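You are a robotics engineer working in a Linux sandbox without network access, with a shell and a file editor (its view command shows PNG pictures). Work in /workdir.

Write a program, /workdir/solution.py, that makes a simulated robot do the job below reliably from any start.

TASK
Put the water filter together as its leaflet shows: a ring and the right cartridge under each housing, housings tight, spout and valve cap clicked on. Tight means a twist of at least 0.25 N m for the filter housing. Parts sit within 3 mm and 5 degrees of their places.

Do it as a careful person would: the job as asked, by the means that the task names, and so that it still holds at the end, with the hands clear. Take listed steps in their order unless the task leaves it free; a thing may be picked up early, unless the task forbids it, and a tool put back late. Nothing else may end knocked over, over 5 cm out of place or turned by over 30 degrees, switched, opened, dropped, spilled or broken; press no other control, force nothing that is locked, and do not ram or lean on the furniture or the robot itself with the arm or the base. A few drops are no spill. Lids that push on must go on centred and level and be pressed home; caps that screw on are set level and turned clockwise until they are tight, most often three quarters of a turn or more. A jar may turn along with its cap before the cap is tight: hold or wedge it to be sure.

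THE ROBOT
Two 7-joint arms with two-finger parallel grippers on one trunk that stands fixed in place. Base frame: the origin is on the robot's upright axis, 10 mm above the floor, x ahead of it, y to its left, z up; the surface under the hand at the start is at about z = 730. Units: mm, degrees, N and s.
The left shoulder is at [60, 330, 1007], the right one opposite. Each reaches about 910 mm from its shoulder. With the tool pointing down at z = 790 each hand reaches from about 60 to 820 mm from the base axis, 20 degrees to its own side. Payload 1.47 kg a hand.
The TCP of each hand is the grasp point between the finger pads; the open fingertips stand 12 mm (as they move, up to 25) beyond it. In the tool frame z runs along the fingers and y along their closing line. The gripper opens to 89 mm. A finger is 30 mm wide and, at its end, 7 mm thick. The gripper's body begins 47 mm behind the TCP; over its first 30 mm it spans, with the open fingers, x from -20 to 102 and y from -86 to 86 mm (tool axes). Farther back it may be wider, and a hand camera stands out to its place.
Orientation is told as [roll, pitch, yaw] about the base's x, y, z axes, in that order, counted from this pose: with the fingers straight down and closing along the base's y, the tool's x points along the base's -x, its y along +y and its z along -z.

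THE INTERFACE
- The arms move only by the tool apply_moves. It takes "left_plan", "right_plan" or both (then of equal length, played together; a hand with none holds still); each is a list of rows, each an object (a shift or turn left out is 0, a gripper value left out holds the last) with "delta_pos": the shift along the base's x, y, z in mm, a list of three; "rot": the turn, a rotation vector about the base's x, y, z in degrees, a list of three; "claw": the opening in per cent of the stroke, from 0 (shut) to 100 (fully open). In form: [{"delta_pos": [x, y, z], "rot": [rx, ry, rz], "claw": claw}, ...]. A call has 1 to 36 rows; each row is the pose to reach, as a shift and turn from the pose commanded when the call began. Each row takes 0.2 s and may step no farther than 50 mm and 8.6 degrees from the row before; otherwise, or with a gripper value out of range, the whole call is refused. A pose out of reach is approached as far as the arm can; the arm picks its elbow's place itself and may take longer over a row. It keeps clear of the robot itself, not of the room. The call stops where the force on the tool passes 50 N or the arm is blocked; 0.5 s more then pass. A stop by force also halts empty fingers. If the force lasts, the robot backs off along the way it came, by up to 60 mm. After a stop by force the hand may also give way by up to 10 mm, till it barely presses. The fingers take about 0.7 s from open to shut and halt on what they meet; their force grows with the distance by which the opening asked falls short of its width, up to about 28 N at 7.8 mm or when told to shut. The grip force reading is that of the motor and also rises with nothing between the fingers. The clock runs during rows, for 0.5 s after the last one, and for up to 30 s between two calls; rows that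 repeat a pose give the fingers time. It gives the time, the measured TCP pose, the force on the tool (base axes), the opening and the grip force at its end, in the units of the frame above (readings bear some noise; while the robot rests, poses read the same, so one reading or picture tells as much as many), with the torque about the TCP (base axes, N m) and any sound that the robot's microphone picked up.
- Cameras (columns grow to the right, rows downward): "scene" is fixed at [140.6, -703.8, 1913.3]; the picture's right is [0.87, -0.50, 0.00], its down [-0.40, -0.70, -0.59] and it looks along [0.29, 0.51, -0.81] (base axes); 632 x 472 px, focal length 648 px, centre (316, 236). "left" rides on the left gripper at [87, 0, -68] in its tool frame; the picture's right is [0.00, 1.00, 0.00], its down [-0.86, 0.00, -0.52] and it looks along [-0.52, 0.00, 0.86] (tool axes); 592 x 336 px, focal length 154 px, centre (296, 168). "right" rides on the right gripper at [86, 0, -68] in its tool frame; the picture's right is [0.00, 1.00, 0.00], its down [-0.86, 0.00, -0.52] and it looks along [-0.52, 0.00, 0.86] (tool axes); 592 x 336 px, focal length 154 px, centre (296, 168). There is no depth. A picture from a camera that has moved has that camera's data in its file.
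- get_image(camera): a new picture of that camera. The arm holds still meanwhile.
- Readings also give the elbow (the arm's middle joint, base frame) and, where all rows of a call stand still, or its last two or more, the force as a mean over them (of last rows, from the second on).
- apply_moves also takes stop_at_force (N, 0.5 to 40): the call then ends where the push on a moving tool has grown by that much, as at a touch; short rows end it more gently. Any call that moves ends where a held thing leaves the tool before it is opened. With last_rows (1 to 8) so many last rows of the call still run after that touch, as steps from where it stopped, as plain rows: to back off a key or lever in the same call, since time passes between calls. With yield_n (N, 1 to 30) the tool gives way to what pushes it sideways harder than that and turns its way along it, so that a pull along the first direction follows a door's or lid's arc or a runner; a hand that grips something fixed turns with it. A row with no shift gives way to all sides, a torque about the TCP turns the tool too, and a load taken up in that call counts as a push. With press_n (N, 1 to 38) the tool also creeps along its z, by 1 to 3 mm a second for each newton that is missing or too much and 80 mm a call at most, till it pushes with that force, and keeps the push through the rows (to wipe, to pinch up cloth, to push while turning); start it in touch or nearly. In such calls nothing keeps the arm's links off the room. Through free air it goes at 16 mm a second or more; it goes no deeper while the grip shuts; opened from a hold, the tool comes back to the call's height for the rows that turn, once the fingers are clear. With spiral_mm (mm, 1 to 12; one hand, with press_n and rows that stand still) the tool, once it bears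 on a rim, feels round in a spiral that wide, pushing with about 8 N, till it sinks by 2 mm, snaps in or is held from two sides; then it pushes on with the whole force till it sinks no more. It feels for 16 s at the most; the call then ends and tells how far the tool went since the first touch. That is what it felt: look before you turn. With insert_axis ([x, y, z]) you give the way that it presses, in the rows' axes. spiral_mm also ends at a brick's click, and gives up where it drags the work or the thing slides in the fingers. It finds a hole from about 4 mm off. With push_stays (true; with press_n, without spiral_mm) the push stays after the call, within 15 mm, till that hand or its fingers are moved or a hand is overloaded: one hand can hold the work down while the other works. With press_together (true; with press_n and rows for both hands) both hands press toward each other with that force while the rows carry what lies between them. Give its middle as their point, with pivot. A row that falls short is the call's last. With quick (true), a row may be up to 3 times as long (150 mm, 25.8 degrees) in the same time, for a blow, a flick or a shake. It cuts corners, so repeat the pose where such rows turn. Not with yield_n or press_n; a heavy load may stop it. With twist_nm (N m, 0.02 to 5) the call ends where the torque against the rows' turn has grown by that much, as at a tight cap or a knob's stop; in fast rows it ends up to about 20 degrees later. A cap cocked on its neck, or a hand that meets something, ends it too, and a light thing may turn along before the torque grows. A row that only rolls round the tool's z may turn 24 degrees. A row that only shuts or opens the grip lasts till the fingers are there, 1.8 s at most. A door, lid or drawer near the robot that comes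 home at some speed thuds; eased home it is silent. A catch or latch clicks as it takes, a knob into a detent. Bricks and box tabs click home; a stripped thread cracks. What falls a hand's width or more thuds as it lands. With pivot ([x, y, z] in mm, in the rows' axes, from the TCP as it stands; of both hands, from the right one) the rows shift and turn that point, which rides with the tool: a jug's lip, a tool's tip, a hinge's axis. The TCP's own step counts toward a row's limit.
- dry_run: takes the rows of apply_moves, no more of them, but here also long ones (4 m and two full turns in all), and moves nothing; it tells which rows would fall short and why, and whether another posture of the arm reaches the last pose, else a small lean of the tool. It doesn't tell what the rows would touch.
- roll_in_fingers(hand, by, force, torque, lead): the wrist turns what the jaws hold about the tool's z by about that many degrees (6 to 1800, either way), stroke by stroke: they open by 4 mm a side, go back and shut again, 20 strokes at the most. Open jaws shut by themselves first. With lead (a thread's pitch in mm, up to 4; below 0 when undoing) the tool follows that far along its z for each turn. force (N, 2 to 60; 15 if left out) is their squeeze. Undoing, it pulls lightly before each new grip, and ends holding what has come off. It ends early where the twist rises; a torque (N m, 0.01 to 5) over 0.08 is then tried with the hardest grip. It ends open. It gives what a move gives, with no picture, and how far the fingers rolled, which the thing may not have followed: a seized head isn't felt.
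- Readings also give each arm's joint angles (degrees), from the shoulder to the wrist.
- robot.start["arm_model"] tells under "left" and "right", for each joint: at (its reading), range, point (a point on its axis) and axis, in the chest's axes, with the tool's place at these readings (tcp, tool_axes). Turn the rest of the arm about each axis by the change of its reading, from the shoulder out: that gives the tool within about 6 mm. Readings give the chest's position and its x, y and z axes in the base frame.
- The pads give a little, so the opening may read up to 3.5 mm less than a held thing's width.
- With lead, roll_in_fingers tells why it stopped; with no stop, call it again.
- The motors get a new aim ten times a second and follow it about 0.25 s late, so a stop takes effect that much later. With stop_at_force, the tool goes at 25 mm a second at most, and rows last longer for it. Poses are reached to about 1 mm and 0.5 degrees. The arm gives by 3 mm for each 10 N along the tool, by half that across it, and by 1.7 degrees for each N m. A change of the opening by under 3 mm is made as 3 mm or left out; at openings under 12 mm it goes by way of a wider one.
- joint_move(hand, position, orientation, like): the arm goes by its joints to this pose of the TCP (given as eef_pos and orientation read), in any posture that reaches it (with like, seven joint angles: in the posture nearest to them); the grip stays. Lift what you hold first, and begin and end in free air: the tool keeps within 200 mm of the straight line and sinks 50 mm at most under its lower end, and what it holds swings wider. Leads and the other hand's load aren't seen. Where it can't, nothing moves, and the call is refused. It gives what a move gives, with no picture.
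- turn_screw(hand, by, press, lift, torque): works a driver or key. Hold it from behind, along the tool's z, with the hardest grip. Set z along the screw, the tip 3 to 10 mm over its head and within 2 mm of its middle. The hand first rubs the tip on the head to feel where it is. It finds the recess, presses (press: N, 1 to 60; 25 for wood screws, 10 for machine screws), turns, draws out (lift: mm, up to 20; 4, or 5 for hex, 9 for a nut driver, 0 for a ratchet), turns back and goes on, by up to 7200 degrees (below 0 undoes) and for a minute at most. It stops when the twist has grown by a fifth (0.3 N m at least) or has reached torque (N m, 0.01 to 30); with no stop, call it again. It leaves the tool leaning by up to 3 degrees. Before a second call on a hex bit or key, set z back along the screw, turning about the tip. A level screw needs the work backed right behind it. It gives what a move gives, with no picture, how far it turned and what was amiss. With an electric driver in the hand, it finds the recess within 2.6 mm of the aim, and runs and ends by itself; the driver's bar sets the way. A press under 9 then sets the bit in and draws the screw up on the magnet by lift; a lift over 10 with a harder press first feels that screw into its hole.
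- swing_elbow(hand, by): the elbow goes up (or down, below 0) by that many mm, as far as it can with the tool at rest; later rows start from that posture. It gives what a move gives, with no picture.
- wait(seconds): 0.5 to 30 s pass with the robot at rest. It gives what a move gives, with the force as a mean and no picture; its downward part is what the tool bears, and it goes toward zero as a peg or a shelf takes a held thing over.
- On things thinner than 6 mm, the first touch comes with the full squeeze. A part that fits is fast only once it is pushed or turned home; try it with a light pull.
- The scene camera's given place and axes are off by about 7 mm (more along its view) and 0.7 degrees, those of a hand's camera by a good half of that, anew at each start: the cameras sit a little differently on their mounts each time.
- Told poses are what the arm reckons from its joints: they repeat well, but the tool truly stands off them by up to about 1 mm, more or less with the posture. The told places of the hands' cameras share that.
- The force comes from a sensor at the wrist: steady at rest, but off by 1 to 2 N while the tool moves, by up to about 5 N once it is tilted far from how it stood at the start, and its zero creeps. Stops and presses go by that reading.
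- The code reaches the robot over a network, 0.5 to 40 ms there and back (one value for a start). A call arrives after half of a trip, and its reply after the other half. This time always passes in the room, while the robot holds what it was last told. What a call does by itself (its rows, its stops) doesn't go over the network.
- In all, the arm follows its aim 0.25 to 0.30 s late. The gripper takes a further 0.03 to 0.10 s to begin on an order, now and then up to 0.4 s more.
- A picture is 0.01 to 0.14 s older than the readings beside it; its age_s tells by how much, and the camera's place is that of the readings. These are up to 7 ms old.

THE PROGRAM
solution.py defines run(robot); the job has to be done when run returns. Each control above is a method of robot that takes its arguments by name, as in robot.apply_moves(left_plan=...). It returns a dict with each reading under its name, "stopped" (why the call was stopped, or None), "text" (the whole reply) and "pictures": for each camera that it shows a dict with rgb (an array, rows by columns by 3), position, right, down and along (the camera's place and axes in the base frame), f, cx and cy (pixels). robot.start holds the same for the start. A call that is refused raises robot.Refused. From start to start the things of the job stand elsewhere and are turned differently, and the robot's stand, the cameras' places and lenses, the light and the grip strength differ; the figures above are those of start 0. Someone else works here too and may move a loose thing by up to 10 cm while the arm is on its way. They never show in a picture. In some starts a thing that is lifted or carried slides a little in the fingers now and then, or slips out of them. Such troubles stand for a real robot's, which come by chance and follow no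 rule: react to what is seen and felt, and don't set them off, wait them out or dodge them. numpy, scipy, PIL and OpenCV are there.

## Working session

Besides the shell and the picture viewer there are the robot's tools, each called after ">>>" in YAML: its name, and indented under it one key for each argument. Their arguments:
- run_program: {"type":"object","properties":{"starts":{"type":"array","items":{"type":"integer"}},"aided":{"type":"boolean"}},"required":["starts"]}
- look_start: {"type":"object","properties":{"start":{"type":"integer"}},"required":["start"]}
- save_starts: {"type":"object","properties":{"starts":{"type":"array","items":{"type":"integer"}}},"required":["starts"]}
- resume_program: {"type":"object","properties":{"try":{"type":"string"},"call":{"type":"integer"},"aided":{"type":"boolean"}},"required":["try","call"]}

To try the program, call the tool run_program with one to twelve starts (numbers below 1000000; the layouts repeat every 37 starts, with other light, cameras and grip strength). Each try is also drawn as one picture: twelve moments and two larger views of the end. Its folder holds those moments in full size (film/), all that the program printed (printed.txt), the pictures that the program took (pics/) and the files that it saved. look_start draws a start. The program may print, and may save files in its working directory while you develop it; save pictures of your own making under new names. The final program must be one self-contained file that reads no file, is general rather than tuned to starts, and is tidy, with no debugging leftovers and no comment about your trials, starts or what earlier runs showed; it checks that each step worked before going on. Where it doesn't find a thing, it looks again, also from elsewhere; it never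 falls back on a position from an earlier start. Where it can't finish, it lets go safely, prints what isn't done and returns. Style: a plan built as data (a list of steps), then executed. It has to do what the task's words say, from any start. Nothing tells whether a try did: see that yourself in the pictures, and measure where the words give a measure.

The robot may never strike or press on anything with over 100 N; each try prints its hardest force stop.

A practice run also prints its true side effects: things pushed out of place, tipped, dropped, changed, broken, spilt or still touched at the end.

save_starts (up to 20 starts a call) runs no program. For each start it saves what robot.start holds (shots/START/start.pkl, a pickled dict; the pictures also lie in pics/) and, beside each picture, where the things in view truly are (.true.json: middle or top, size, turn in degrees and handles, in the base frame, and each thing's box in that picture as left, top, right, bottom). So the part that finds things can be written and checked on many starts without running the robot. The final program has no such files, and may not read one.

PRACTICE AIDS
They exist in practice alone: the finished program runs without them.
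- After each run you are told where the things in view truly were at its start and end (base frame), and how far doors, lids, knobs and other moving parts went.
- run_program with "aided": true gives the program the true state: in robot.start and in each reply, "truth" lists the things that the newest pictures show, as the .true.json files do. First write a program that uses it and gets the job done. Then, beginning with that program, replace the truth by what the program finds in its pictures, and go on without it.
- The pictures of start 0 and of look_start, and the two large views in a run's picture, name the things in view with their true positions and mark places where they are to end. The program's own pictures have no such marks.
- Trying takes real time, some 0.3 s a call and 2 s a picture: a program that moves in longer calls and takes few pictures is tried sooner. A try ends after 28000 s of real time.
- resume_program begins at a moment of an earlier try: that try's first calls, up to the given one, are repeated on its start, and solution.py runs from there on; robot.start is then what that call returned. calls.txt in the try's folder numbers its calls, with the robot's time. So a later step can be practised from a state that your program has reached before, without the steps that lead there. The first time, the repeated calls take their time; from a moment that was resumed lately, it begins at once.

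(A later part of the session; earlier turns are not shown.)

```bash
cd /workdir; grep '^##' runs/010_start21/log.txt | grep -v '> \(still_there\|follow_base\|insert\|check_ring\|find_again\|take_stock\) *$' | cut -c4-200
```

```text
> begin None
> survey 
> overview 
< take_stock [('cera', [460.0, 93.0, 785.0], 0), ('carb', [642.0, 82.0, 785.0], 0), ('cott', [553.0, 100.0, 785.0], 0), ('hous', [658.0, 166.0, 787.0], 0), ('hous', [481.0, 200.0, 787.0], 0), ('hou
> pick sealing ring [ 547.5 -415.4  749.2] ease 12.5 right lean 0/-0 roll 53/-20 goal [ 405.2 -230.7  781. ]
< still_there (True, '0.97', 'ERR [0.2 1.1 0.3] tilt 0.0/0')
< pick (array([ 0.2, 23.2, 25.5]), array([  0.3,   0. , -57.3]))
> sight_load ERR [ 0.3  1.2 -0.3] tilt 0.2/1
< sight_load (array([ 0.9, 24.1, 25.6]), array([ -0.7,  -1.6, -57.3]), '0.87', 'ERR [ 1.   0.4 -0.4] tilt 1.8/1')
< follow_base (array([ 481. , -139.7,  759. ]), '50.6', 'share 0.85', [([481.0, -139.0, 760.0], 51.0)])
< insert foot 47.3
< follow_base (array([ 480.9, -139. ,  759. ]), '50.6', 'share 0.70', [([481.0, -139.0, 760.0], 51.0)])
< check_ring (array([ 0. , -0. ,  0.3]), 'ERR [ 0.3  0.1 -0.7] tilt 1.8/0')
PRINT done: ring on collar 1
> pick sealing ring [ 368.8 -380.8  749.3] ease 12.3 left lean 28/28 roll -43/-99 goal [ 459.3 -165.3  781. ]
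< still_there (True, '0.92', 'ERR [ 0.8 -0.3 -0.6] tilt 0.0/0')
< pick (array([-12.9,  25.4,  24.7]), array([ 26.8,   0.2, -50.6]))
> sight_load ERR [ 1.5 -0.6 -1.4] tilt 0.3/1
< sight_load (array([-13.1,  25.7,  24.8]), array([ 28.3,  -0.5, -49.8]), '0.81', 'ERR [ 1.3 -0.5 -1.6] tilt 1.6/1')
< follow_base (array([ 481.7, -140.1,  759. ]), '50.6', 'share 0.88', [([481.0, -139.0, 760.0], 51.0)])
< insert foot 48.9
< follow_base (array([ 481.1, -138.9,  759. ]), '51.0', 'share 0.60', [([481.0, -139.0, 760.0], 51.0)])
< check_ring (array([ 0.9, -1.1,  2. ]), 'ERR [0.9 0.6 1. ] tilt 6.1/0')
PRINT done: ring on collar 2
> pick sealing ring [ 458.6 -398.8  748.9] ease 12.2 right lean 0/-0 roll -52/0 goal [513.2 -99.2 781. ]
< still_there (False, '-0.01', 'ERR [ 5.6 -2.8 -1.1] tilt 0.0/0')
< find_again (array([ 452.4, -395.8,  749.2]), '1.00', 'ERR [-0.6  0.2 -0.8] tilt 0.0/0')
PRINT ring on collar 3: the sealing ring has moved
> recover 
> pick sealing ring [ 452.4 -395.8  749.2] ease 12.1 right lean 0/-0 roll -67/0 goal [513.2 -99.2 781. ]
< still_there (True, '0.97', 'ERR [-0.6  0.  -0.9] tilt 0.0/0')
< pick (array([ 0.2, 23.4, 26.9]), array([  0. ,   0.3, -57.3]))
> sight_load ERR [ 0.5  0.7 -2.2] tilt 0.1/0
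< sight_load (array([ 0.6, 23.6, 25.8]), array([ -0.5,  -0.1, -57.3]), '0.87', 'ERR [ 0.9  0.7 -1.1] tilt 0.7/0')
< follow_base (array([ 480.8, -139.2,  759. ]), '50.6', 'share 0.99', [([481.0, -139.0, 760.0], 51.0)])
< insert foot 46.5
< follow_base (array([ 480.7, -138.9,  759. ]), '50.6', 'share 0.79', [([481.0, -139.0, 760.0], 51.0)])
< check_ring (array([-0.4, -0.5,  0.3]), 'ERR [ 0.2 -0.1 -0.7] tilt 2.3/0')
PRINT done: ring on collar 3
> pick cotton cartridge [553.3  99.6 785. ] ease 16.0 right lean 0/-0 roll 4/-1 goal [ 405.2 -230.9  763. ]
< still_there (True, '0.90', 'ERR [ 0.3  0.5 -1. ] tilt 0.0/0')
< pick (array([-0.4,  0. , 86.7]), array([  0. ,  -0.2, -57.3]))
> sight_load ERR [ 0.   0.1 -1.1] tilt 0.1/0
< sight_load (array([-1.9,  0. , 87.2]), array([  0.4,  -0.2, -57.3]), '0.48', 'ERR [-1.2 -0.2 -1.6] tilt 0.5/0')
< follow_base (array([ 480.7, -139.2,  759. ]), '50.6', 'share 0.86', [([481.0, -139.0, 760.0], 51.0)])
< insert foot 31.8
PRINT done: cotton cartridge on spigot 1
> pick carbon cartridge [642.   82.4 785. ] ease 15.9 left lean 0/0 roll 8/6 goal [ 459.1 -165.5  763. ]
< still_there (True, '0.94', 'ERR [ 0.7  1.7 -1. ] tilt 0.0/0')
< pick (array([-0.5,  0. , 87.2]), array([ -0. ,  -0.3, -57.3]))
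> sight_load ERR [ 1.3  0.8 -1.7] tilt 0.2/1
< sight_load (array([-1.8, -0. , 87.5]), array([ -0.9,  -0.3, -57.3]), '0.66', 'ERR [-0.1  2.2 -2. ] tilt 0.7/1')
< follow_base (array([ 480.6, -138.1,  759. ]), '50.6', 'share 0.64', [([481.0, -139.0, 760.0], 51.0)])
< insert foot 31.8
PRINT done: carbon cartridge on spigot 2
> pick ceramic cartridge [460.3  93.  785. ] ease 16.0 left lean 0/0 roll 1/-2 goal [513.  -98.7 763. ]
< still_there (True, '0.89', 'ERR [ 0.4  0.9 -1. ] tilt 0.0/0')
< pick (array([-0.3,  0. , 87.7]), array([  0.1,  -0. , -57.3]))
> sight_load ERR [-0.2  0.5 -1.2] tilt 0.1/0
< sight_load (array([-0.1, -0. , 87.9]), array([ -0.6,   0. , -57.3]), '0.75', 'ERR [-0.5  0.8 -1.4] tilt 0.6/0')
< follow_base (array([ 480.6, -138. ,  759. ]), '50.5', 'share 0.62', [([481.0, -139.0, 760.0], 51.0)])
< insert foot 31.9
PRINT done: ceramic cartridge on spigot 3
> pick housing [480.7 199.6 787. ] ease 16.0 right lean 0/-0 roll -7/-1 goal [ 404.9 -229.8  773. ]
< still_there (True, '0.75', 'ERR [ 0.8  0.2 -1. ] tilt 0.0/0')
< pick (array([-0.3,  0. , 84.4]), array([ -0.2,   0.4, -57.3]))
> sight_load ERR [ 0.5 -0.3 -2. ] tilt 0.4/0
< sight_load (array([ 0.2, -0. , 82.9]), array([ -0.2,   0.4, -57.3]), '0.63', 'ERR [ 1.  -0.1 -0.5] tilt 0.5/0')
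< follow_base (array([ 480.7, -139.1,  759. ]), '50.6', 'share 0.69', [([481.0, -139.0, 760.0], 51.0)])
< insert foot 43.8
> screw 
< follow_base (array([ 481.1, -139.4,  759. ]), '50.6', 'share 0.67', [([481.0, -140.0, 760.0], 51.0)])
PRINT done: housing 1 screwed tight
> pick housing [657.8 165.7 787. ] ease 16.0 left lean 0/0 roll 0/6 goal [ 459.5 -165.7  773. ]
< still_there (True, '0.80', 'ERR [ 0.8  1.4 -1. ] tilt 0.0/0')
< pick (array([-0.7,  0. , 84.3]), array([  0.3,   0.1, -57.3]))
> sight_load ERR [ 0.3  0.3 -1.9] tilt 0.4/0
< sight_load (array([-0.7, -0. , 84.8]), array([ -0.8,   0.1, -57.3]), '0.65', 'ERR [-0.3  0.9 -2.5] tilt 1.2/0')
< follow_base (array([ 477.6, -136.9,  759. ]), '50.1', 'share 0.64', [([479.0, -139.0, 760.0], 50.0)])
< insert foot 41.0
> screw 
< follow_base (array([ 479. , -137.2,  759. ]), '50.1', 'share 0.67', [([479.0, -139.0, 760.0], 50.0)])
PRINT done: housing 2 screwed tight
> pick housing [569.2 181.9 787. ] ease 16.0 left lean 0/0 roll 1/-2 goal [511.7 -98.1 773. ]
< still_there (True, '0.88', 'ERR [ 0.4  0.8 -1. ] tilt 0.0/0')
< pick (array([-0.2,  0. , 84.3]), array([  0. ,  -0.3, -57.3]))
> sight_load ERR [ 0.2  0.5 -1. ] tilt 0.2/0
< sight_load (array([-0.4, -0. , 85.1]), array([ -0. ,  -0.3, -57.3]), '0.66', 'ERR [ 0.   0.7 -1.8] tilt 0.2/0')
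< follow_base (array([ 477.6, -136.6,  759. ]), '49.6', 'share 0.62', [([479.0, -139.0, 760.0], 50.0)])
< insert foot 41.5
> screw 
< follow_base (array([ 478.7, -137.2,  759. ]), '49.8', 'share 0.61', [([479.0, -138.0, 760.0], 50.0)])
PRINT done: housing 3 screwed tight
> pick valve cap [ 309.9 -445.8  748.5] ease 13.8 right lean -15/-15 roll -30/38 goal [585.5 -51.1 767.5]
< still_there (True, '0.36', 'ERR [-0.5 -0.8 -9.5] tilt 0.0/0')
< find_again (array([ 302.7, -446.5,  740.5]), '0.75', 'ERR [-3.3 -0.5 -9.5] tilt 0.0/0')
PRINT valve cap clicked on: the fingers met something over the valve cap
> recover 
PRINT valve cap clicked on: no valve cap can be taken
> recover 
> overview 
< take_stock [('valv', [305.0, -446.0, 749.0], 0), ('spou', [526.0, -496.0, 817.0], 0)]
> pick valve cap [ 305.2 -445.8  748.5] ease 13.7 right lean -15/-15 roll -30/38 goal [585.1 -51.8 767.5]
< still_there (True, '0.97', 'ERR [-0.4  0.3 -1.5] tilt 0.0/0')
< pick (array([ 7.4,  0. , 28.9]), array([-14.7,   0.1, -55.4]))
> sight_load ERR [-0.3  0.1 -1.7] tilt 0.0/0
< sight_load (array([ 6.6,  0. , 29.5]), array([-13.5,   0.1, -55.7]), '0.69', 'ERR [-0.5 -0.5 -2.1] tilt 1.3/0')
< follow_base (array([ 478.1, -138.5,  759. ]), '49.9', 'share 0.75', [([479.0, -138.0, 760.0], 50.0)])
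< insert foot 35.8
> push_home 
> click 
PRINT done: valve cap clicked on
> pick spout [ 525.6 -496.1  817. ] ease 14.3 right lean 0/0 roll -139/32 goal [545.  -18.7 765. ]
< still_there (False, '0.22', 'ERR [ 3.8 -0.3  0. ] tilt 0.0/2')
< find_again (array([ 390.1, -520.5,  731.1]), '0.50', 'ERR [-90.9  15.1 -85.4] tilt 93.8/2')
PRINT spout clicked on: the spout has moved
> recover 
PRINT spout clicked on: no spout can be taken
> recover 
> overview 
< take_stock [('spou', [524.0, -496.0, 817.0], 0)]
> pick spout [ 523.5 -496.5  817. ] ease 14.3 right lean 0/0 roll -139/32 goal [545.4 -18.4 765. ]
< still_there (True, '0.30', 'ERR [ 1.7 -0.3  0. ] tilt 0.0/2')
< pick (array([  0.3,   0. , 116.6]), array([ -0.2,  -0.3, -57.3]))
> sight_load ERR [-2.5 -1.5 -1.1] tilt 0.2/2
< sight_load (array([  0.3,   0. , 116.6]), array([ -0.2,  -0.3, -57.3]), '0.16', 'ERR [-2.5 -1.5 -1.1] tilt 0.2/2')
< follow_base (array([ 478.3, -138.1,  759. ]), '49.9', 'share 0.82', [([479.0, -138.0, 760.0], 50.0)])
< insert foot 35.3
> push_home 
> click 
PRINT done: spout clicked on
```

View /workdir/runs/010_start21/film.png

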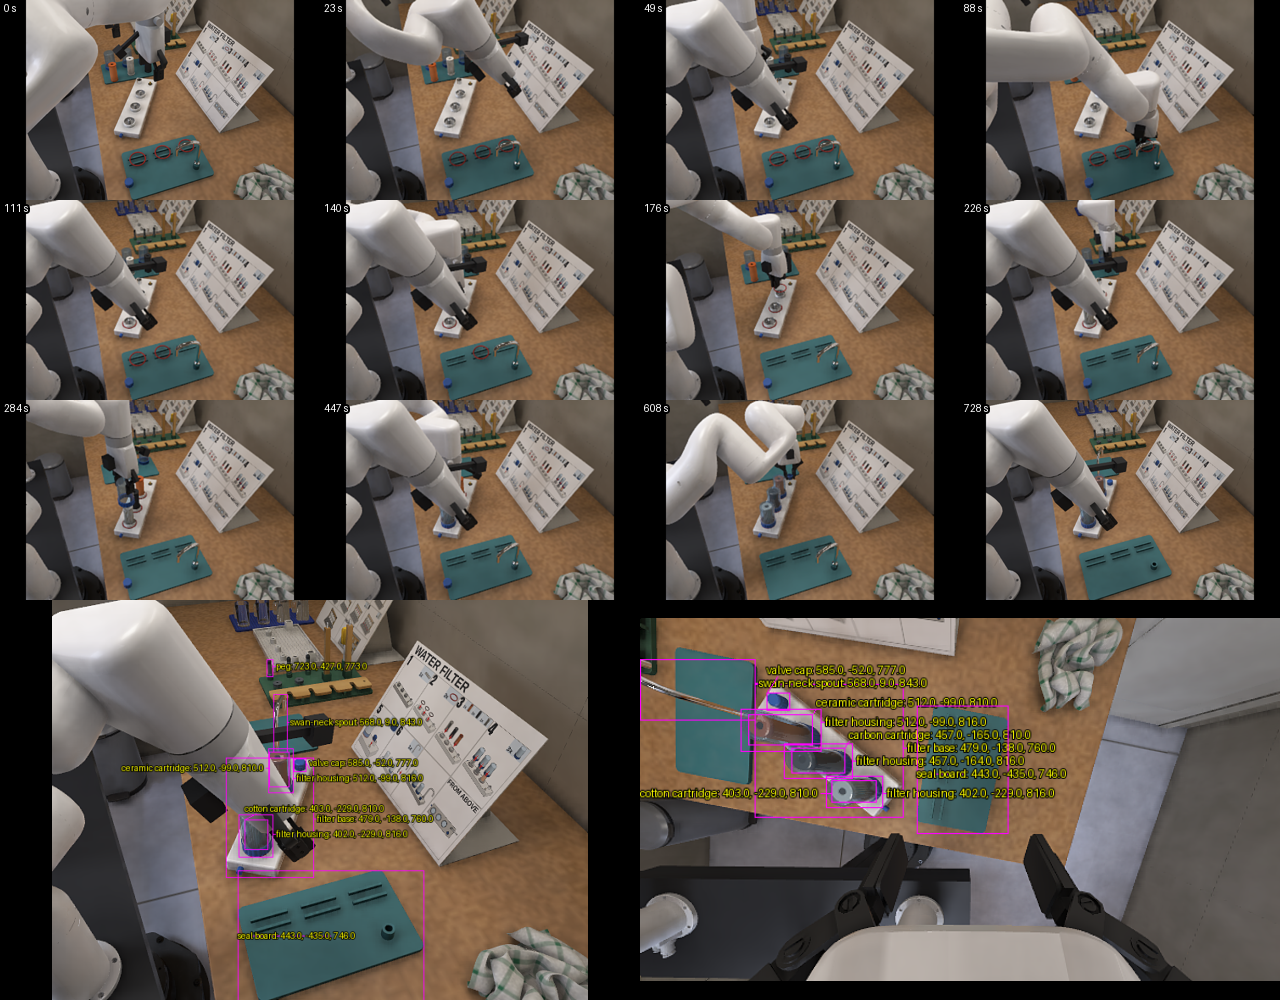

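```bash
cd /workdir && cat > lg.sh <<'E'
#!/bin/bash
# lg.sh run pattern nth after
f=/workdir/runs/$1/log.txt; n=$(grep -n "$2" $f | sed -n "${3:-1}p" | cut -d: -f1); sed -n "$((n-${5:-0})),$((n+${4:-14}))p" $f | grep -v '^## > \(still\|follow\)' | sed "s/'//g; s/stop_at_force/sf/; s/, /,/g" | cut -c1-${W:-230}
E
chmod +x lg.sh; ./lg.sh 010_start21 '> pick' 1 24;  ./lg.sh 010_start21 '> pick' 2 13; W=420 ./lg.sh 010_start21 '> screw' 1 10 7;  ./lg.sh 010_start21 '> push_home' 1 10 6; ./lg.sh 010_start21 '> push_home' 2 12 6; ./lg.sh 010_start4 'fell short' 1 1 5
```

```text
## > pick sealing ring [ 547.5 -415.4  749.2] ease 12.5 right lean 0/-0 roll 53/-20 goal [ 405.2 -230.7  781. ]
37 t77 apply l 22  -> [370.6,440.6,1036.6] [0.0,25.0,-179.9] F[-0.1,-0.3,0.1] Tz0.02 g88.8/0.0 q[9,-56,-27,152,-21,56,-4] 
38 t78 joint l 0  -> [369.8,440.2,1036.6] [0.1,24.8,180.0] F[0.5,0.1,0.3] Tz0.01 g88.8/0.1 q[-39,-50,10,152,24,58,-40] 
39 t83 apply r 17  -> [530.5,-398.2,796.3] [-0.1,-0.2,-135.1] F[-0.2,-0.1,0.1] Tz0.0 g45.2/0.2 q[-29,18,21,127,-11,37,-45] 
40 pic right #14
## < still_there (True,0.97,ERR [0.2 1.1 0.3] tilt 0.0/0)
41 t84 apply r 2  -> [530.9,-397.4,783.1] [-0.1,-0.2,-135.1] F[-0.1,-0.1,-0.2] Tz0.0 g19.2/0.1 q[-28,20,20,127,-12,35,-44] 
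42 t86 apply r 9 {sf: 3.0} -> [530.6,-397.7,773.8] [0.2,0.4,-135.1] F[-0.5,-0.1,0.7] Tz0.0 g19.2/0.4 q[-28,21,20,128,-12,33,-44] ["stopped in row 9 (right hand): the force on the tool changed by as much as was asked; the commanded
43 t87 apply r 2  -> [530.7,-397.8,773.8] [0.2,0.4,-135.1] F[-0.2,-0.1,-0.1] Tz0.0 g19.2/0.0 q[-28,21,20,128,-12,33,-44] 
44 t88 apply r 1  -> [530.5,-397.7,773.8] [0.0,0.3,-134.8] F[-0.2,0.1,-0.1] Tz0.0 g9.6/27.9 q[-28,21,20,127,-12,34,-45] 
45 t90 apply r 5  -> [531.5,-397.7,802.3] [0.0,0.3,-134.9] F[-0.2,0.0,-0.5] Tz0.01 g9.6/27.9 q[-30,17,21,127,-10,38,-46] 
## < pick (array([ 0.2,23.2,25.5]),array([  0.3,  0. ,-57.3]))
## > insert 
46 t92 apply r 10  -> [403.9,-207.6,826.2] [0.0,0.1,-179.6] F[0.0,-0.1,-0.2] Tz0.0 g9.6/28.0 q[-14,-7,34,149,6,36,15] 
47 pic right #15
## > sight_load ERR [ 0.3  1.2 -0.3] tilt 0.2/1
## < sight_load (array([ 0.9,24.1,25.6]),array([ -0.7, -1.6,-57.3]),0.87,ERR [ 1.   0.4 -0.4] tilt 1.8/1)
## < follow_base (array([ 481. ,-139.7, 759. ]),50.6,share 0.85,[([481.0,-139.0,760.0],51.0)])
48 t93 apply r 2  -> [405.0,-207.5,818.5] [-0.2,-0.3,179.9] F[-0.1,0.0,-0.3] Tz0.01 g9.6/27.9 q[-14,-5,34,149,5,35,16] 
49 t94 apply r 2  -> [404.7,-207.6,813.0] [0.2,-0.7,179.9] F[0.1,-0.1,-0.3] Tz0.0 g9.6/27.9 q[-14,-3,34,149,3,35,17] 
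50 t97 apply r 9 {sf: 3.0} -> [405.2,-207.4,803.8] [0.3,-0.8,179.9] F[-0.3,-0.1,0.6] Tz0.0 g9.6/28.6 q[-14,-1,34,149,1,33,19] ["stopped in row 9 (right hand): the force on the tool changed by as much as was asked; the commanded po
## < insert foot 47.3
51 t98 apply r 1  -> [405.7,-206.7,804.2] [0.2,-0.7,179.9] F[-0.2,2.4,1.7] Tz0.0 g13.3/0.1 q[-14,-1,34,149,2,33,19] 
## > pick sealing ring [ 368.8 -380.8  749.3] ease 12.3 left lean 28/28 roll -43/-99 goal [ 459.3 -165.3  781. ]
57 t110 apply r 19  -> [369.6,-440.3,1036.4] [0.1,25.2,-179.7] F[0.1,0.2,-0.5] Tz0.01 g88.8/0.1 q[-28,-50,2,153,15,55,-34] 
58 t111 joint r 0  -> [369.7,-439.9,1036.9] [0.2,25.1,179.9] F[-0.1,0.2,-0.7] Tz0.02 g88.8/0.0 q[-39,-50,10,152,24,57,-40] 
59 t119 apply l 34  -> [394.8,-380.5,800.1] [0.2,27.9,90.1] F[0.2,0.2,0.3] Tz-0.01 g44.9/0.1 q[-99,-68,142,57,64,48,-57] 
60 pic left #18
## < still_there (True,0.92,ERR [ 0.8 -0.3 -0.6] tilt 0.0/0)
61 t120 apply l 2  -> [396.5,-382.0,786.9] [-0.3,28.1,89.8] F[0.3,-0.2,0.4] Tz-0.03 g20.0/0.1 q[-99,-69,142,56,64,47,-58] 
62 t122 apply l 10 {sf: 3.0} -> [396.5,-381.1,774.1] [0.2,27.9,90.0] F[0.5,0.1,-0.1] Tz-0.03 g20.0/0.1 q[-100,-71,143,55,65,47,-58] 
63 t124 apply l 1  -> [396.4,-381.2,775.2] [0.2,27.9,90.0] F[0.3,0.0,0.6] Tz-0.02 g5.2/26.8 q[-100,-70,143,55,65,47,-58] 
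64 t125 apply l 5  -> [396.6,-380.7,802.6] [0.1,27.9,90.0] F[0.5,0.0,-0.1] Tz-0.04 g5.2/26.1 q[-99,-68,142,56,64,49,-57] 
## < pick (array([-12.9, 25.4, 24.7]),array([ 26.8,  0.2,-50.6]))
## > insert 
65 t128 apply l 10  -> [481.6,-178.1,829.5] [-0.1,28.1,60.0] F[0.1,-0.1,-0.1] Tz-0.01 g5.2/26.5 q[-113,-48,145,82,60,66,-109] 
## < follow_base (array([ 480.7,-139.1, 759. ]),50.6,share 0.69,[([481.0,-139.0,760.0],51.0)])
154 t285 apply r 2  -> [404.9,-230.5,950.5] [0.0,0.0,-165.1] F[0.1,0.1,-1.1] Tz0.01 g52.0/27.5 q[-38,-32,48,139,25,66,-20] 
155 t286 apply r 2  -> [406.2,-231.3,944.2] [0.0,-0.7,-165.1] F[-0.1,0.0,-1.4] Tz0.01 g52.0/27.8 q[-39,-30,49,139,25,65,-20] 
156 t290 apply r 19 {sf: 4.0} -> [406.0,-231.5,857.7] [0.1,-0.8,-165.1] F[-0.1,0.3,0.1] Tz0.03 g52.0/27.2 q[-43,-20,60,147,24,47,-17] ["stopped in row 19 (right hand): the force on the tool changed by as much as was asked; the commanded pose now lies on the rows line,as far along as "]
## < insert foot 43.8
157 t291 apply r 1  -> [405.9,-231.6,857.7] [-0.2,-0.4,-165.1] F[0.0,0.3,-0.5] Tz0.01 g61.2/0.2 q[-43,-20,59,147,24,47,-18] 
158 t292 apply r 6  -> [405.7,-231.3,912.6] [0.2,-0.7,-165.1] F[-0.2,0.2,-0.5] Tz0.01 g61.2/0.1 q[-39,-27,52,142,25,58,-19] 
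## > screw 
159 t294 apply r 4  -> [404.9,-230.7,904.3] [0.0,0.1,-164.8] F[-0.1,0.2,-0.5] Tz0.01 g66.0/0.1 q[-38,-27,52,144,26,56,-20] 
160 pic right #37
## < follow_base (array([ 481.1,-139.4, 759. ]),50.6,share 0.67,[([481.0,-140.0,760.0],51.0)])
161 t295 apply r 2  -> [406.1,-232.2,894.9] [0.0,0.1,-164.8] F[-0.2,0.4,-0.2] Tz0.01 g66.0/0.0 q[-39,-26,53,145,25,54,-19] 
162 t297 apply r 9 {sf: 5.0} -> [405.0,-230.9,855.3] [0.0,0.1,-165.3] F[-0.2,0.3,-0.3] Tz0.01 g66.0/0.0 q[-42,-20,59,148,25,46,-17] 
163 t347 roll_ r 0 {by: 900,force: 40,torque: 0.45,lead: 3} -> [403.0,-230.5,849.7] [0.2,-0.2,66.0] F[-0.1,0.4,-0.6] Tz-0.01 g65.3/0.1 q[-39,-18,56,149,22,44,113] [fingers rolled: 690.0,strokes: 6,stopped: the twist at the wrist rose to the torque asked for]
164 t349 apply r 7  -> [403.5,-230.8,910.0] [0.2,-0.2,66.0] F[-0.1,0.4,-0.7] Tz0.01 g65.3/0.0 q[-35,-26,48,144,24,57,111] 
## PRINT done: housing 1 screwed tight
## > pick housing [657.8 165.7 787. ] ease 16.0 left lean 0/0 roll 0/6 goal [ 459.5 -165.7  773. ]
242 t609 apply r 2  -> [584.8,-51.4,819.6] [-0.3,-13.5,-104.8] F[-0.3,0.9,-0.2] Tz0.02 g26.4/27.9 q[-2,54,51,79,-48,80,-20] 
243 t610 apply r 2  -> [585.3,-52.1,813.2] [0.2,-13.7,-105.0] F[-0.2,0.5,-0.4] Tz0.01 g26.4/27.9 q[-2,54,51,80,-48,79,-19] 
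244 t611 apply r 7 {sf: 4.0} -> [584.8,-52.4,804.7] [0.1,-13.8,-105.0] F[-0.3,0.6,-0.5] Tz0.02 g26.4/28.0 q[-3,55,52,80,-50,80,-19] ["stopped in row 5 (right hand): the force on the tool changed by as much as was asked; the comman
245 t614 apply r 2 {press_n: 8,spiral_mm: 6,insert_axis: [0,0,-1]} -> [584.8,-52.7,797.0] [0.1,-13.8,-105.0] F[-0.9,0.3,1.6] Tz0.02 g26.4/27.5 q[-2,56,51,80,-50,79,-18] [the right tool went since the first touch: [-0.3,-0.3,-7.7],
246 t615 apply r 1 {sf: 4.0} -> [584.9,-52.6,797.1] [0.1,-13.8,-105.0] F[-0.3,0.6,0.6] Tz0.02 g26.4/27.5 q[-2,56,51,80,-50,79,-18] 
## < insert foot 35.8
## > push_home 
247 t616 apply r 2  -> [585.0,-52.5,797.0] [0.1,-13.8,-105.0] F[-1.5,-0.4,3.5] Tz0.03 g26.4/27.9 q[-2,56,51,80,-50,79,-18] 
248 t616 apply r 2  -> [585.0,-52.5,796.9] [0.1,-13.9,-105.0] F[-3.1,-1.6,7.3] Tz0.02 g26.4/27.6 q[-2,56,51,80,-50,79,-18] 
249 t618 apply r 2  -> [585.0,-52.5,796.8] [0.2,-13.9,-105.0] F[-4.8,-2.9,10.9] Tz0.02 g26.4/27.9 q[-2,56,51,80,-50,79,-18] 
250 t618 apply r 2  -> [585.0,-52.5,796.8] [0.2,-13.9,-105.1] F[-6.4,-4.0,14.5] Tz0.03 g26.4/27.9 q[-2,56,51,80,-50,79,-18] 
251 t619 apply r 2  -> [585.1,-52.5,796.6] [0.2,-13.9,-105.1] F[-7.8,-5.4,18.1] Tz0.01 g26.4/28.0 q[-2,56,51,80,-50,79,-18] 
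252 t620 apply r 2  -> [584.7,-52.8,795.7] [0.1,-14.0,-105.0] F[-9.1,-6.2,20.6] Tz0.03 g26.4/27.8 q[-2,56,51,80,-50,79,-18] [heard: snap]
253 t621 apply r 2  -> [584.7,-52.8,795.7] [0.1,-13.9,-105.0] F[-4.6,-2.9,11.2] Tz0.05 g26.4/27.3 q[-2,56,51,80,-50,79,-18] 
254 t622 apply r 2  -> [584.7,-52.8,795.7] [0.1,-13.9,-104.9] F[-2.7,-1.7,7.4] Tz0.04 g26.4/28.1 q[-2,56,51,80,-50,78,-18] 
255 t623 apply r 2  -> [584.7,-52.9,795.7] [0.1,-13.9,-104.9] F[-1.2,-0.3,3.8] Tz0.05 g26.4/27.6 q[-2,56,51,80,-50,78,-18] 
256 t624 apply r 2  -> [584.7,-52.9,795.7] [0.1,-13.9,-104.9] F[-0.3,0.3,2.2] Tz0.04 g26.4/28.3 q[-2,56,51,80,-50,78,-18] 
## < follow_base (array([ 478.3,-138.1, 759. ]),49.9,share 0.82,[([479.0,-138.0,760.0],50.0)])
293 t695 apply r 2  -> [544.5,-18.6,910.1] [0.2,-0.2,-115.2] F[0.3,0.6,-0.8] Tz0.0 g10.0/28.1 q[-110,-31,134,95,24,64,-47] 
294 t696 apply r 2  -> [546.2,-17.9,903.2] [-0.3,-0.2,-115.1] F[0.3,0.9,-1.3] Tz0.0 g10.0/27.4 q[-111,-32,135,95,24,64,-48] 
295 t698 apply r 9 {sf: 4.0} -> [544.7,-17.8,882.9] [0.0,-0.1,-115.2] F[-0.5,1.3,-0.3] Tz0.0 g10.0/27.8 q[-110,-33,135,97,26,61,-48] ["stopped in row 9 (right hand): the force on the tool changed by as much as was asked; the comma
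## < insert foot 35.3
## > push_home 
296 t699 apply r 2  -> [545.2,-18.0,882.8] [-0.2,-0.1,-115.2] F[-2.8,0.3,3.3] Tz-0.01 g10.0/27.9 q[-111,-33,135,97,26,62,-49] 
297 t700 apply r 2  -> [545.3,-18.1,882.2] [-0.2,-0.1,-115.2] F[-3.4,-0.7,5.1] Tz-0.02 g10.0/28.4 q[-111,-33,135,97,26,62,-49] 
298 t701 apply r 2  -> [545.6,-18.1,881.3] [-0.3,-0.2,-115.2] F[-4.4,-1.9,7.7] Tz0.01 g10.0/28.0 q[-111,-33,135,96,26,62,-49] 
299 t702 apply r 2  -> [546.0,-18.4,880.9] [-0.5,-0.2,-115.2] F[-5.9,-3.2,10.8] Tz-0.02 g10.0/27.9 q[-111,-33,135,96,26,62,-49] 
300 t703 apply r 2  -> [546.1,-18.5,880.9] [-0.5,-0.1,-115.2] F[-7.5,-3.8,13.6] Tz0.01 g10.0/27.8 q[-111,-33,135,96,27,62,-49] 
301 t704 apply r 2  -> [546.0,-18.6,881.0] [-0.5,-0.1,-115.2] F[-8.8,-4.5,17.0] Tz0.01 g10.4/27.6 q[-111,-34,135,96,27,62,-49] 
302 t705 apply r 2  -> [546.0,-18.6,880.9] [-0.5,-0.1,-115.2] F[-8.8,-5.1,19.9] Tz0.0 g10.4/28.4 q[-111,-34,135,96,27,62,-49] 
303 t706 apply r 2  -> [546.5,-18.7,880.4] [-0.6,0.2,-115.2] F[-11.4,-6.0,23.0] Tz-0.01 g10.4/28.1 q[-111,-33,135,96,27,62,-49] 
304 t707 apply r 2  -> [546.6,-18.5,879.8] [-0.5,0.4,-115.2] F[-10.7,-5.2,24.4] Tz-0.02 g10.0/28.1 q[-111,-33,135,97,27,61,-49] 
305 t708 apply r 2  -> [546.7,-18.0,878.3] [-0.4,0.4,-115.2] F[-10.7,-4.9,25.4] Tz-0.01 g10.0/28.0 q[-111,-34,135,97,27,61,-50] 
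306 t708 apply r 2  -> [546.9,-17.8,877.3] [-0.4,0.4,-115.2] F[-11.1,-5.4,26.2] Tz0.0 g10.0/27.8 q[-111,-34,135,97,27,61,-50] 
307 t709 apply r 2  -> [547.2,-17.5,875.5] [-0.3,0.5,-115.2] F[-10.1,-4.0,26.3] Tz0.0 g10.0/27.4 q[-111,-34,135,97,27,60,-50] 
105 t205 apply l 2 {press_n: 8,spiral_mm: 6,insert_axis: [0,0,-1]} -> [680.6,257.4,848.6] [0.7,2.3,179.2] F[-0.8,-7.0,7.7] Tz-0.01 g36.9/27.9 q[-23,42,40,87,-29,59,23] [the left tool went since the first touch: [-3.7,3.4,-0.2]]
106 t206 apply l 1 {sf: 4.0} -> [681.0,256.8,848.3] [0.2,2.3,179.1] F[0.6,-8.0,7.0] Tz-0.02 g36.9/28.2 q[-23,42,39,87,-30,59,23] 
## < insert foot 31.3
107 t207 apply l 1  -> [680.9,256.6,848.2] [0.3,2.3,179.1] F[0.2,-0.1,0.5] Tz-0.01 g46.0/0.1 q[-23,42,39,87,-30,59,23] 
108 t209 apply l 6  -> [680.1,265.3,893.1] [-1.3,2.1,179.5] F[0.6,-0.3,0.5] Tz0.0 g46.0/0.1 q[-23,38,40,85,-28,65,22] 
## PRINT cotton cartridge on spigot 1: the left arm fell short
## > recover 
```

```bash
cd /workdir && ls && cat build.sh && wc -l src/*.py && cat src/10_head.py src/20_arm.py
```

```text
build.sh
cal9.pkl
data.py
dev
draw.py
geo1.py
lg.sh
lib.py
mont.py
pics
runs
shots
solution.py
src
start0
t_cal.py
t_close.py
t_col.py
t_dims.py
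t_parts.py
t_plan.py
t_post.py
t_show.py
t_stock.py
t_x.py
tr.py
v
#!/bin/bash
cd /workdir
if [ "$1" = final ]; then cat src/*.py > solution.py; else (cat src/*.py dev/log.py; echo "ONLY=${1:-None}"; cat dev/wrap.py; [ -n "$2" ] && cat dev/$2.py) > solution.py; fi
python -c "exec(open('solution.py').read())" && wc -l solution.py
  121 src/10_head.py
  183 src/20_arm.py
  265 src/30_view.py
  123 src/40_parts.py
  152 src/50_bench.py
  164 src/60_plan.py
  393 src/70_job.py
 1401 total
"""Assemble the three-stage water filter as its leaflet shows.

The hand cameras are calibrated on the outlines of the filter base and the two boards, and every
part is located by fitting its outline.  PLAN lists the leaflet's steps.  Each step is a loop of
look, carry, fasten and check, so a part that lies down, is out of one hand's reach, has been
moved or has slipped is simply taken up again from where it is seen.

Units: mm, degrees, N and N m, in the robot's base frame unless a name says otherwise.
"""
from collections import namedtuple
from functools import cached_property
from itertools import product

import cv2
import numpy as np
from scipy import ndimage
from scipy.optimize import least_squares
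from scipy.spatial.transform import Rotation


class Trouble(Exception):
    """An action did not work out."""


class Lost(Trouble):
    """The bench is no longer as it was last seen."""


# ---------------------------------------------------------------- geometry

UP = np.array([0.0, 0.0, 1.0])


def unit(v):
    return v / np.maximum(np.linalg.norm(v, axis=-1, keepdims=True), 1e-9)


def wrap(angle):
    return (angle + 180.0) % 360.0 - 180.0


def bearing(v):
    return np.degrees(np.arctan2(v[..., 1], v[..., 0]))


def toward(angle):
    """The level unit vector(s) with that bearing."""
    a = np.radians(angle)
    return np.stack([np.cos(a), np.sin(a), np.zeros_like(a)], axis=-1)


def rotation(vector):
    return Rotation.from_rotvec(np.asarray(vector, float), degrees=True).as_matrix()


def flat_distance(a, b):
    return np.linalg.norm((a - b)[..., :2], axis=-1)


def ramp(x, zero, one):
    return np.clip((x - zero) / (one - zero), 0.0, 1.0)


class Frame(namedtuple("Frame", "at axes")):
    """A rigid pose: its origin, and its axes as columns."""

    @staticmethod
    def upright(at, yaw=0.0):
        return Frame(np.asarray(at, float), rotation(UP * yaw))

    def out(self, points):
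        return np.asarray(points, float) @ self.axes.T + self.at

    def into(self, points):
        return (points - self.at) @ self.axes

    def carrying(self, local):
        return Frame(self.out(local.at), self.axes @ local.axes)

    def seen_from(self, other):
        return Frame(other.into(self.at), other.axes.T @ self.axes)

    def nudged(self, change):
        """Shifted by change[:3] and turned about its origin by change[3:]."""
        return Frame(self.at + change[:3], rotation(change[3:]) @ self.axes)

    def shifted(self, shift):
        return Frame(self.at + shift, self.axes)

    @property
    def axis(self):
        return self.axes[:, 2]

    @property
    def yaw(self):
        return float(bearing(self.axes[:, 0]))

    @property
    def tilt(self):
        return float(np.degrees(np.arccos(np.clip(self.axes[2, 2], -1, 1))))


class Pose(namedtuple("Pose", "at turn lean")):
    """A tool pose whose closing line is level.

    turn is the bearing of the camera's side; a positive lean points the fingers to that side.
    """

    @property
    def frame(self):
        side, a = toward(self.turn), np.radians(self.lean)
        x, z = side * np.cos(a) + UP * np.sin(a), side * np.sin(a) - UP * np.cos(a)
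        return Frame(self.at, np.column_stack([x, toward(self.turn - 90.0), z]))

    def shifted(self, shift):
        return Pose(self.at + shift, self.turn, self.lean)

    def at_height(self, z):
        return self.shifted(UP * (z - self.at[2]))


# ---------------------------------------------------------------- the arms

FULL_GAP = 88.8
LOOK_DOWN = 31.0            # the lean at which a hand's camera looks straight down
CAMERA = np.array([86.5, 0.0, -68.0])
UPPER_ARM, FOREARM, WRIST_OFFSET, TOOL_LENGTH = 297.6, 351.1, 76.0, 247.0
MAX_ROWS = 36

# The arm's bearing, the wrist's room outward and inward, and the wrist's two angles.
Posture = namedtuple("Posture", "heading far near bend roll")


def tip_length(gap):
    """How far the fingertips stand beyond the TCP: they swing on 55 mm links."""
    return np.sqrt(55.0 ** 2 - (gap / 2 - 8.9) ** 2) - 30.0


def hand_boxes(gap):
    """The hand as boxes (x, y and z ranges) in the tool frame; the fingers come first."""
    half, tip = gap / 2, tip_length(gap)
    finger = [((-15, 15), (half, half + 8), (tip - 18, tip)),
              ((-15, 15), (half, half + 14), (tip - 38, tip - 18)),
              ((-15, 15), (half + 2, half + 24), (tip - 52, tip - 38)),
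              ((-15, 15), (half / 2 + 8, half + 38), (-85, tip - 52))]
    boxes = [(x, sorted(side * np.array(y)), z) for x, y, z in finger for side in (1, -1)]
    return np.array(boxes + [((-22, 22), (-50, 50), (-75, -46)),
                             ((-60, 38), (-25, 25), (-125, -73)),
                             ((-38, 38), (-52, 52), (-150, -75)),
                             ((-42, 42), (-60, 60), (-180, -150)),
                             ((-50, 50), (-55, 55), (-290, -180)),
                             ((68, 103), (-14, 14), (-90, -48))], float)


class Arm:
    """One arm with its gripper and camera."""

    def __init__(self, link, name):
        self.link, self.name = link, name
        self.side = 1.0 if name == "left" else -1.0
        start = link.robot.start
        chest = Frame(np.array(start["chest position"]), np.array(start["chest axes"]).T)
        self.shoulder = chest.out(start["arm_model"][name]["point"][0])
        self.mount = np.zeros(6)    # the camera's error of place and turn, in its own axes

    def read(self, what):
        return np.array(self.link.last[f"{self.name}_{what}"], float)

    @property
    def gap(self):
        return float(self.read("finger_gap"))

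    @property
    def frame(self):
        turned = Rotation.from_euler("xyz", self.read("orientation"), degrees=True).as_matrix()
        return Frame(self.read("eef_pos"), turned @ np.diag([-1.0, 1.0, -1.0]))

    @property
    def pose(self):
        at, axes = self.frame
        return Pose(at, float(bearing(axes[:, 1])) + 90.0,
                    float(np.degrees(np.arctan2(axes[2, 0], -axes[2, 2]))))

    def posture(self, pose):
        """How the arm stands at a pose when its elbow is up."""
        x, y, along = pose.frame.axes.T
        hub = pose.at - TOOL_LENGTH * along - self.shoulder
        forearm = toward(bearing(hub))
        for _ in range(3):
            offset = unit(forearm - along * (forearm @ along))
            wrist = hub - WRIST_OFFSET * offset
            span, outward = np.linalg.norm(wrist), toward(bearing(wrist))
            cosine = (FOREARM ** 2 + span ** 2 - UPPER_ARM ** 2) / (2 * FOREARM * span)
            rise = np.arcsin(wrist[2] / span) - np.arccos(np.clip(cosine, -1, 1)) - np.radians(12.75)
            bend = 90 + np.degrees(rise - np.arctan2(along @ outward, -along[2]))
            if bend > 5:
                forearm = outward * np.cos(rise) + UP * np.sin(rise)
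        return Posture(bearing(wrist), UPPER_ARM + FOREARM - span, wrist @ outward - 140, bend,
                       np.degrees(np.arctan2(offset @ y, offset @ x)))

    def slack(self, pose):
        """How far a pose lies inside the arm's reach and the wrist's range; below 0, outside."""
        _, far, near, bend, roll = self.posture(pose)
        return min(far - 6, near, 2 * (bend - 18), 155 - bend, 0.7 * (155 - abs(roll)))

    def eased(self, pose):
        """A pose close by that neither stretches the arm out nor straightens the wrist."""
        for _ in range(40):
            heading, far, near, bend, _ = self.posture(pose)
            if (bend < 15 or near < -20) and abs(pose.lean) > 2:
                pose = pose._replace(lean=pose.lean - 2 * np.sign(pose.lean))
            elif far < 4:
                pose = pose.shifted(-4 * toward(heading))
            else:
                break
        return pose

    def park_pose(self):
        at = self.shoulder + [310.0, 110.0 * self.side, 30.0]
        return Pose(at, 0.0, LOOK_DOWN - 6)

    def untangle(self):
        """Go to the parking place, with the elbow up and the wrist in the middle of its range."""
        pose = self.park_pose()
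        angles = Rotation.from_matrix(pose.frame.axes @ np.diag([-1.0, 1.0, -1.0]))
        swing = -self.side * float(self.posture(pose).heading)
        self.link.call("joint_move", hand=self.name, position=pose.at.tolist(),
                       orientation=angles.as_euler("xyz", degrees=True).tolist(),
                       like=[swing, -35, 0, 125, 0, 60, swing])

    def turn_between(self, first, second):
        """The turn from one pose to another that does not cross the end of the wrist's range."""
        swing, *_, roll = np.subtract(self.posture(second), self.posture(first))
        return swing + roll + wrap(second.turn - first.turn - swing - roll)

    def rows_to(self, poses, step, turn_step):
        origin, last, rows = self.frame, self.pose, []
        for pose in poses:
            shift, turn, lean = pose.at - last.at, self.turn_between(last, pose), pose.lean - last.lean
            size = max(np.linalg.norm(shift) / step, np.hypot(turn, lean) / turn_step)
            shares = list(np.arange(1, np.ceil(size) + 1) / max(np.ceil(size), 1)) or [1.0]
            if size > 1:
                shares.insert(-1, 1 - 0.25 / len(shares))
            for s in shares:
                at, axes = Pose(last.at + s * shift, last.turn + s * turn, last.lean + s * lean).frame
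                spin = Rotation.from_matrix(axes @ origin.axes.T).as_rotvec(degrees=True)
                rows.append({"delta_pos": (at - origin.at).tolist(), "rot": spin.tolist()})
            last = pose
        return rows

    def play(self, rows, **options):
        """Run rows of any number; tells whether something stopped them."""
        shift, turn = np.zeros(3), Rotation.identity()
        for first in range(0, len(rows), MAX_ROWS):
            plan = []
            for row in rows[first:first + MAX_ROWS]:
                at = np.array(row.get("delta_pos", np.zeros(3)))
                spin = Rotation.from_rotvec(row.get("rot", np.zeros(3)), degrees=True)
                plan.append({**row, "delta_pos": (at - shift).tolist(),
                             "rot": (spin * turn.inv()).as_rotvec(degrees=True).tolist()})
            if self.link.call("apply_moves", **{f"{self.name}_plan": plan}, **options)["stopped"]:
                return True
            shift, turn = at, spin
        return False

    def move(self, *poses, gap=None, step=42.0):
        """Move through free air."""
        rows = self.rows_to(poses, step, 7.5)
        rows.append(dict(rows[-1]))
        if gap is not None:
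            rows[0]["claw"] = min(100.0, 100.0 * gap / FULL_GAP)
        if self.play(rows):
            raise Trouble(f"the {self.name} arm was stopped on its way")
        if np.linalg.norm(self.frame.at - poses[-1].at) > 8:
            raise Trouble(f"the {self.name} arm fell short")

    def feel_to(self, pose, force, step=5.0):
        """Move slowly; tells whether the hand met that force on the way."""
        return self.play(self.rows_to([pose], step, 4.0), stop_at_force=force)

    def picture(self):
        return View(self, self.link.call("get_image", camera=self.name)["pictures"][self.name])

    def set_gap(self, gap):
        claw = float(np.clip(100.0 * gap / FULL_GAP, 0, 100))
        self.link.call("apply_moves", **{f"{self.name}_plan": [{"claw": claw}]})


class Link:
    """The way to the robot; it keeps the last readings and what has been heard."""

    def __init__(self, robot):
        self.robot, self.last, self.heard = robot, robot.start, ""

    def call(self, control, **arguments):
        try:
            reply = getattr(self.robot, control)(**arguments)
        except self.robot.Refused as refusal:
            raise Trouble(f"{control} was refused: {refusal}") from refusal
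        self.last = {**self.last, **reply}
        self.heard += " ".join(line for line in reply["text"].splitlines() if line.startswith("heard"))
        return reply
```

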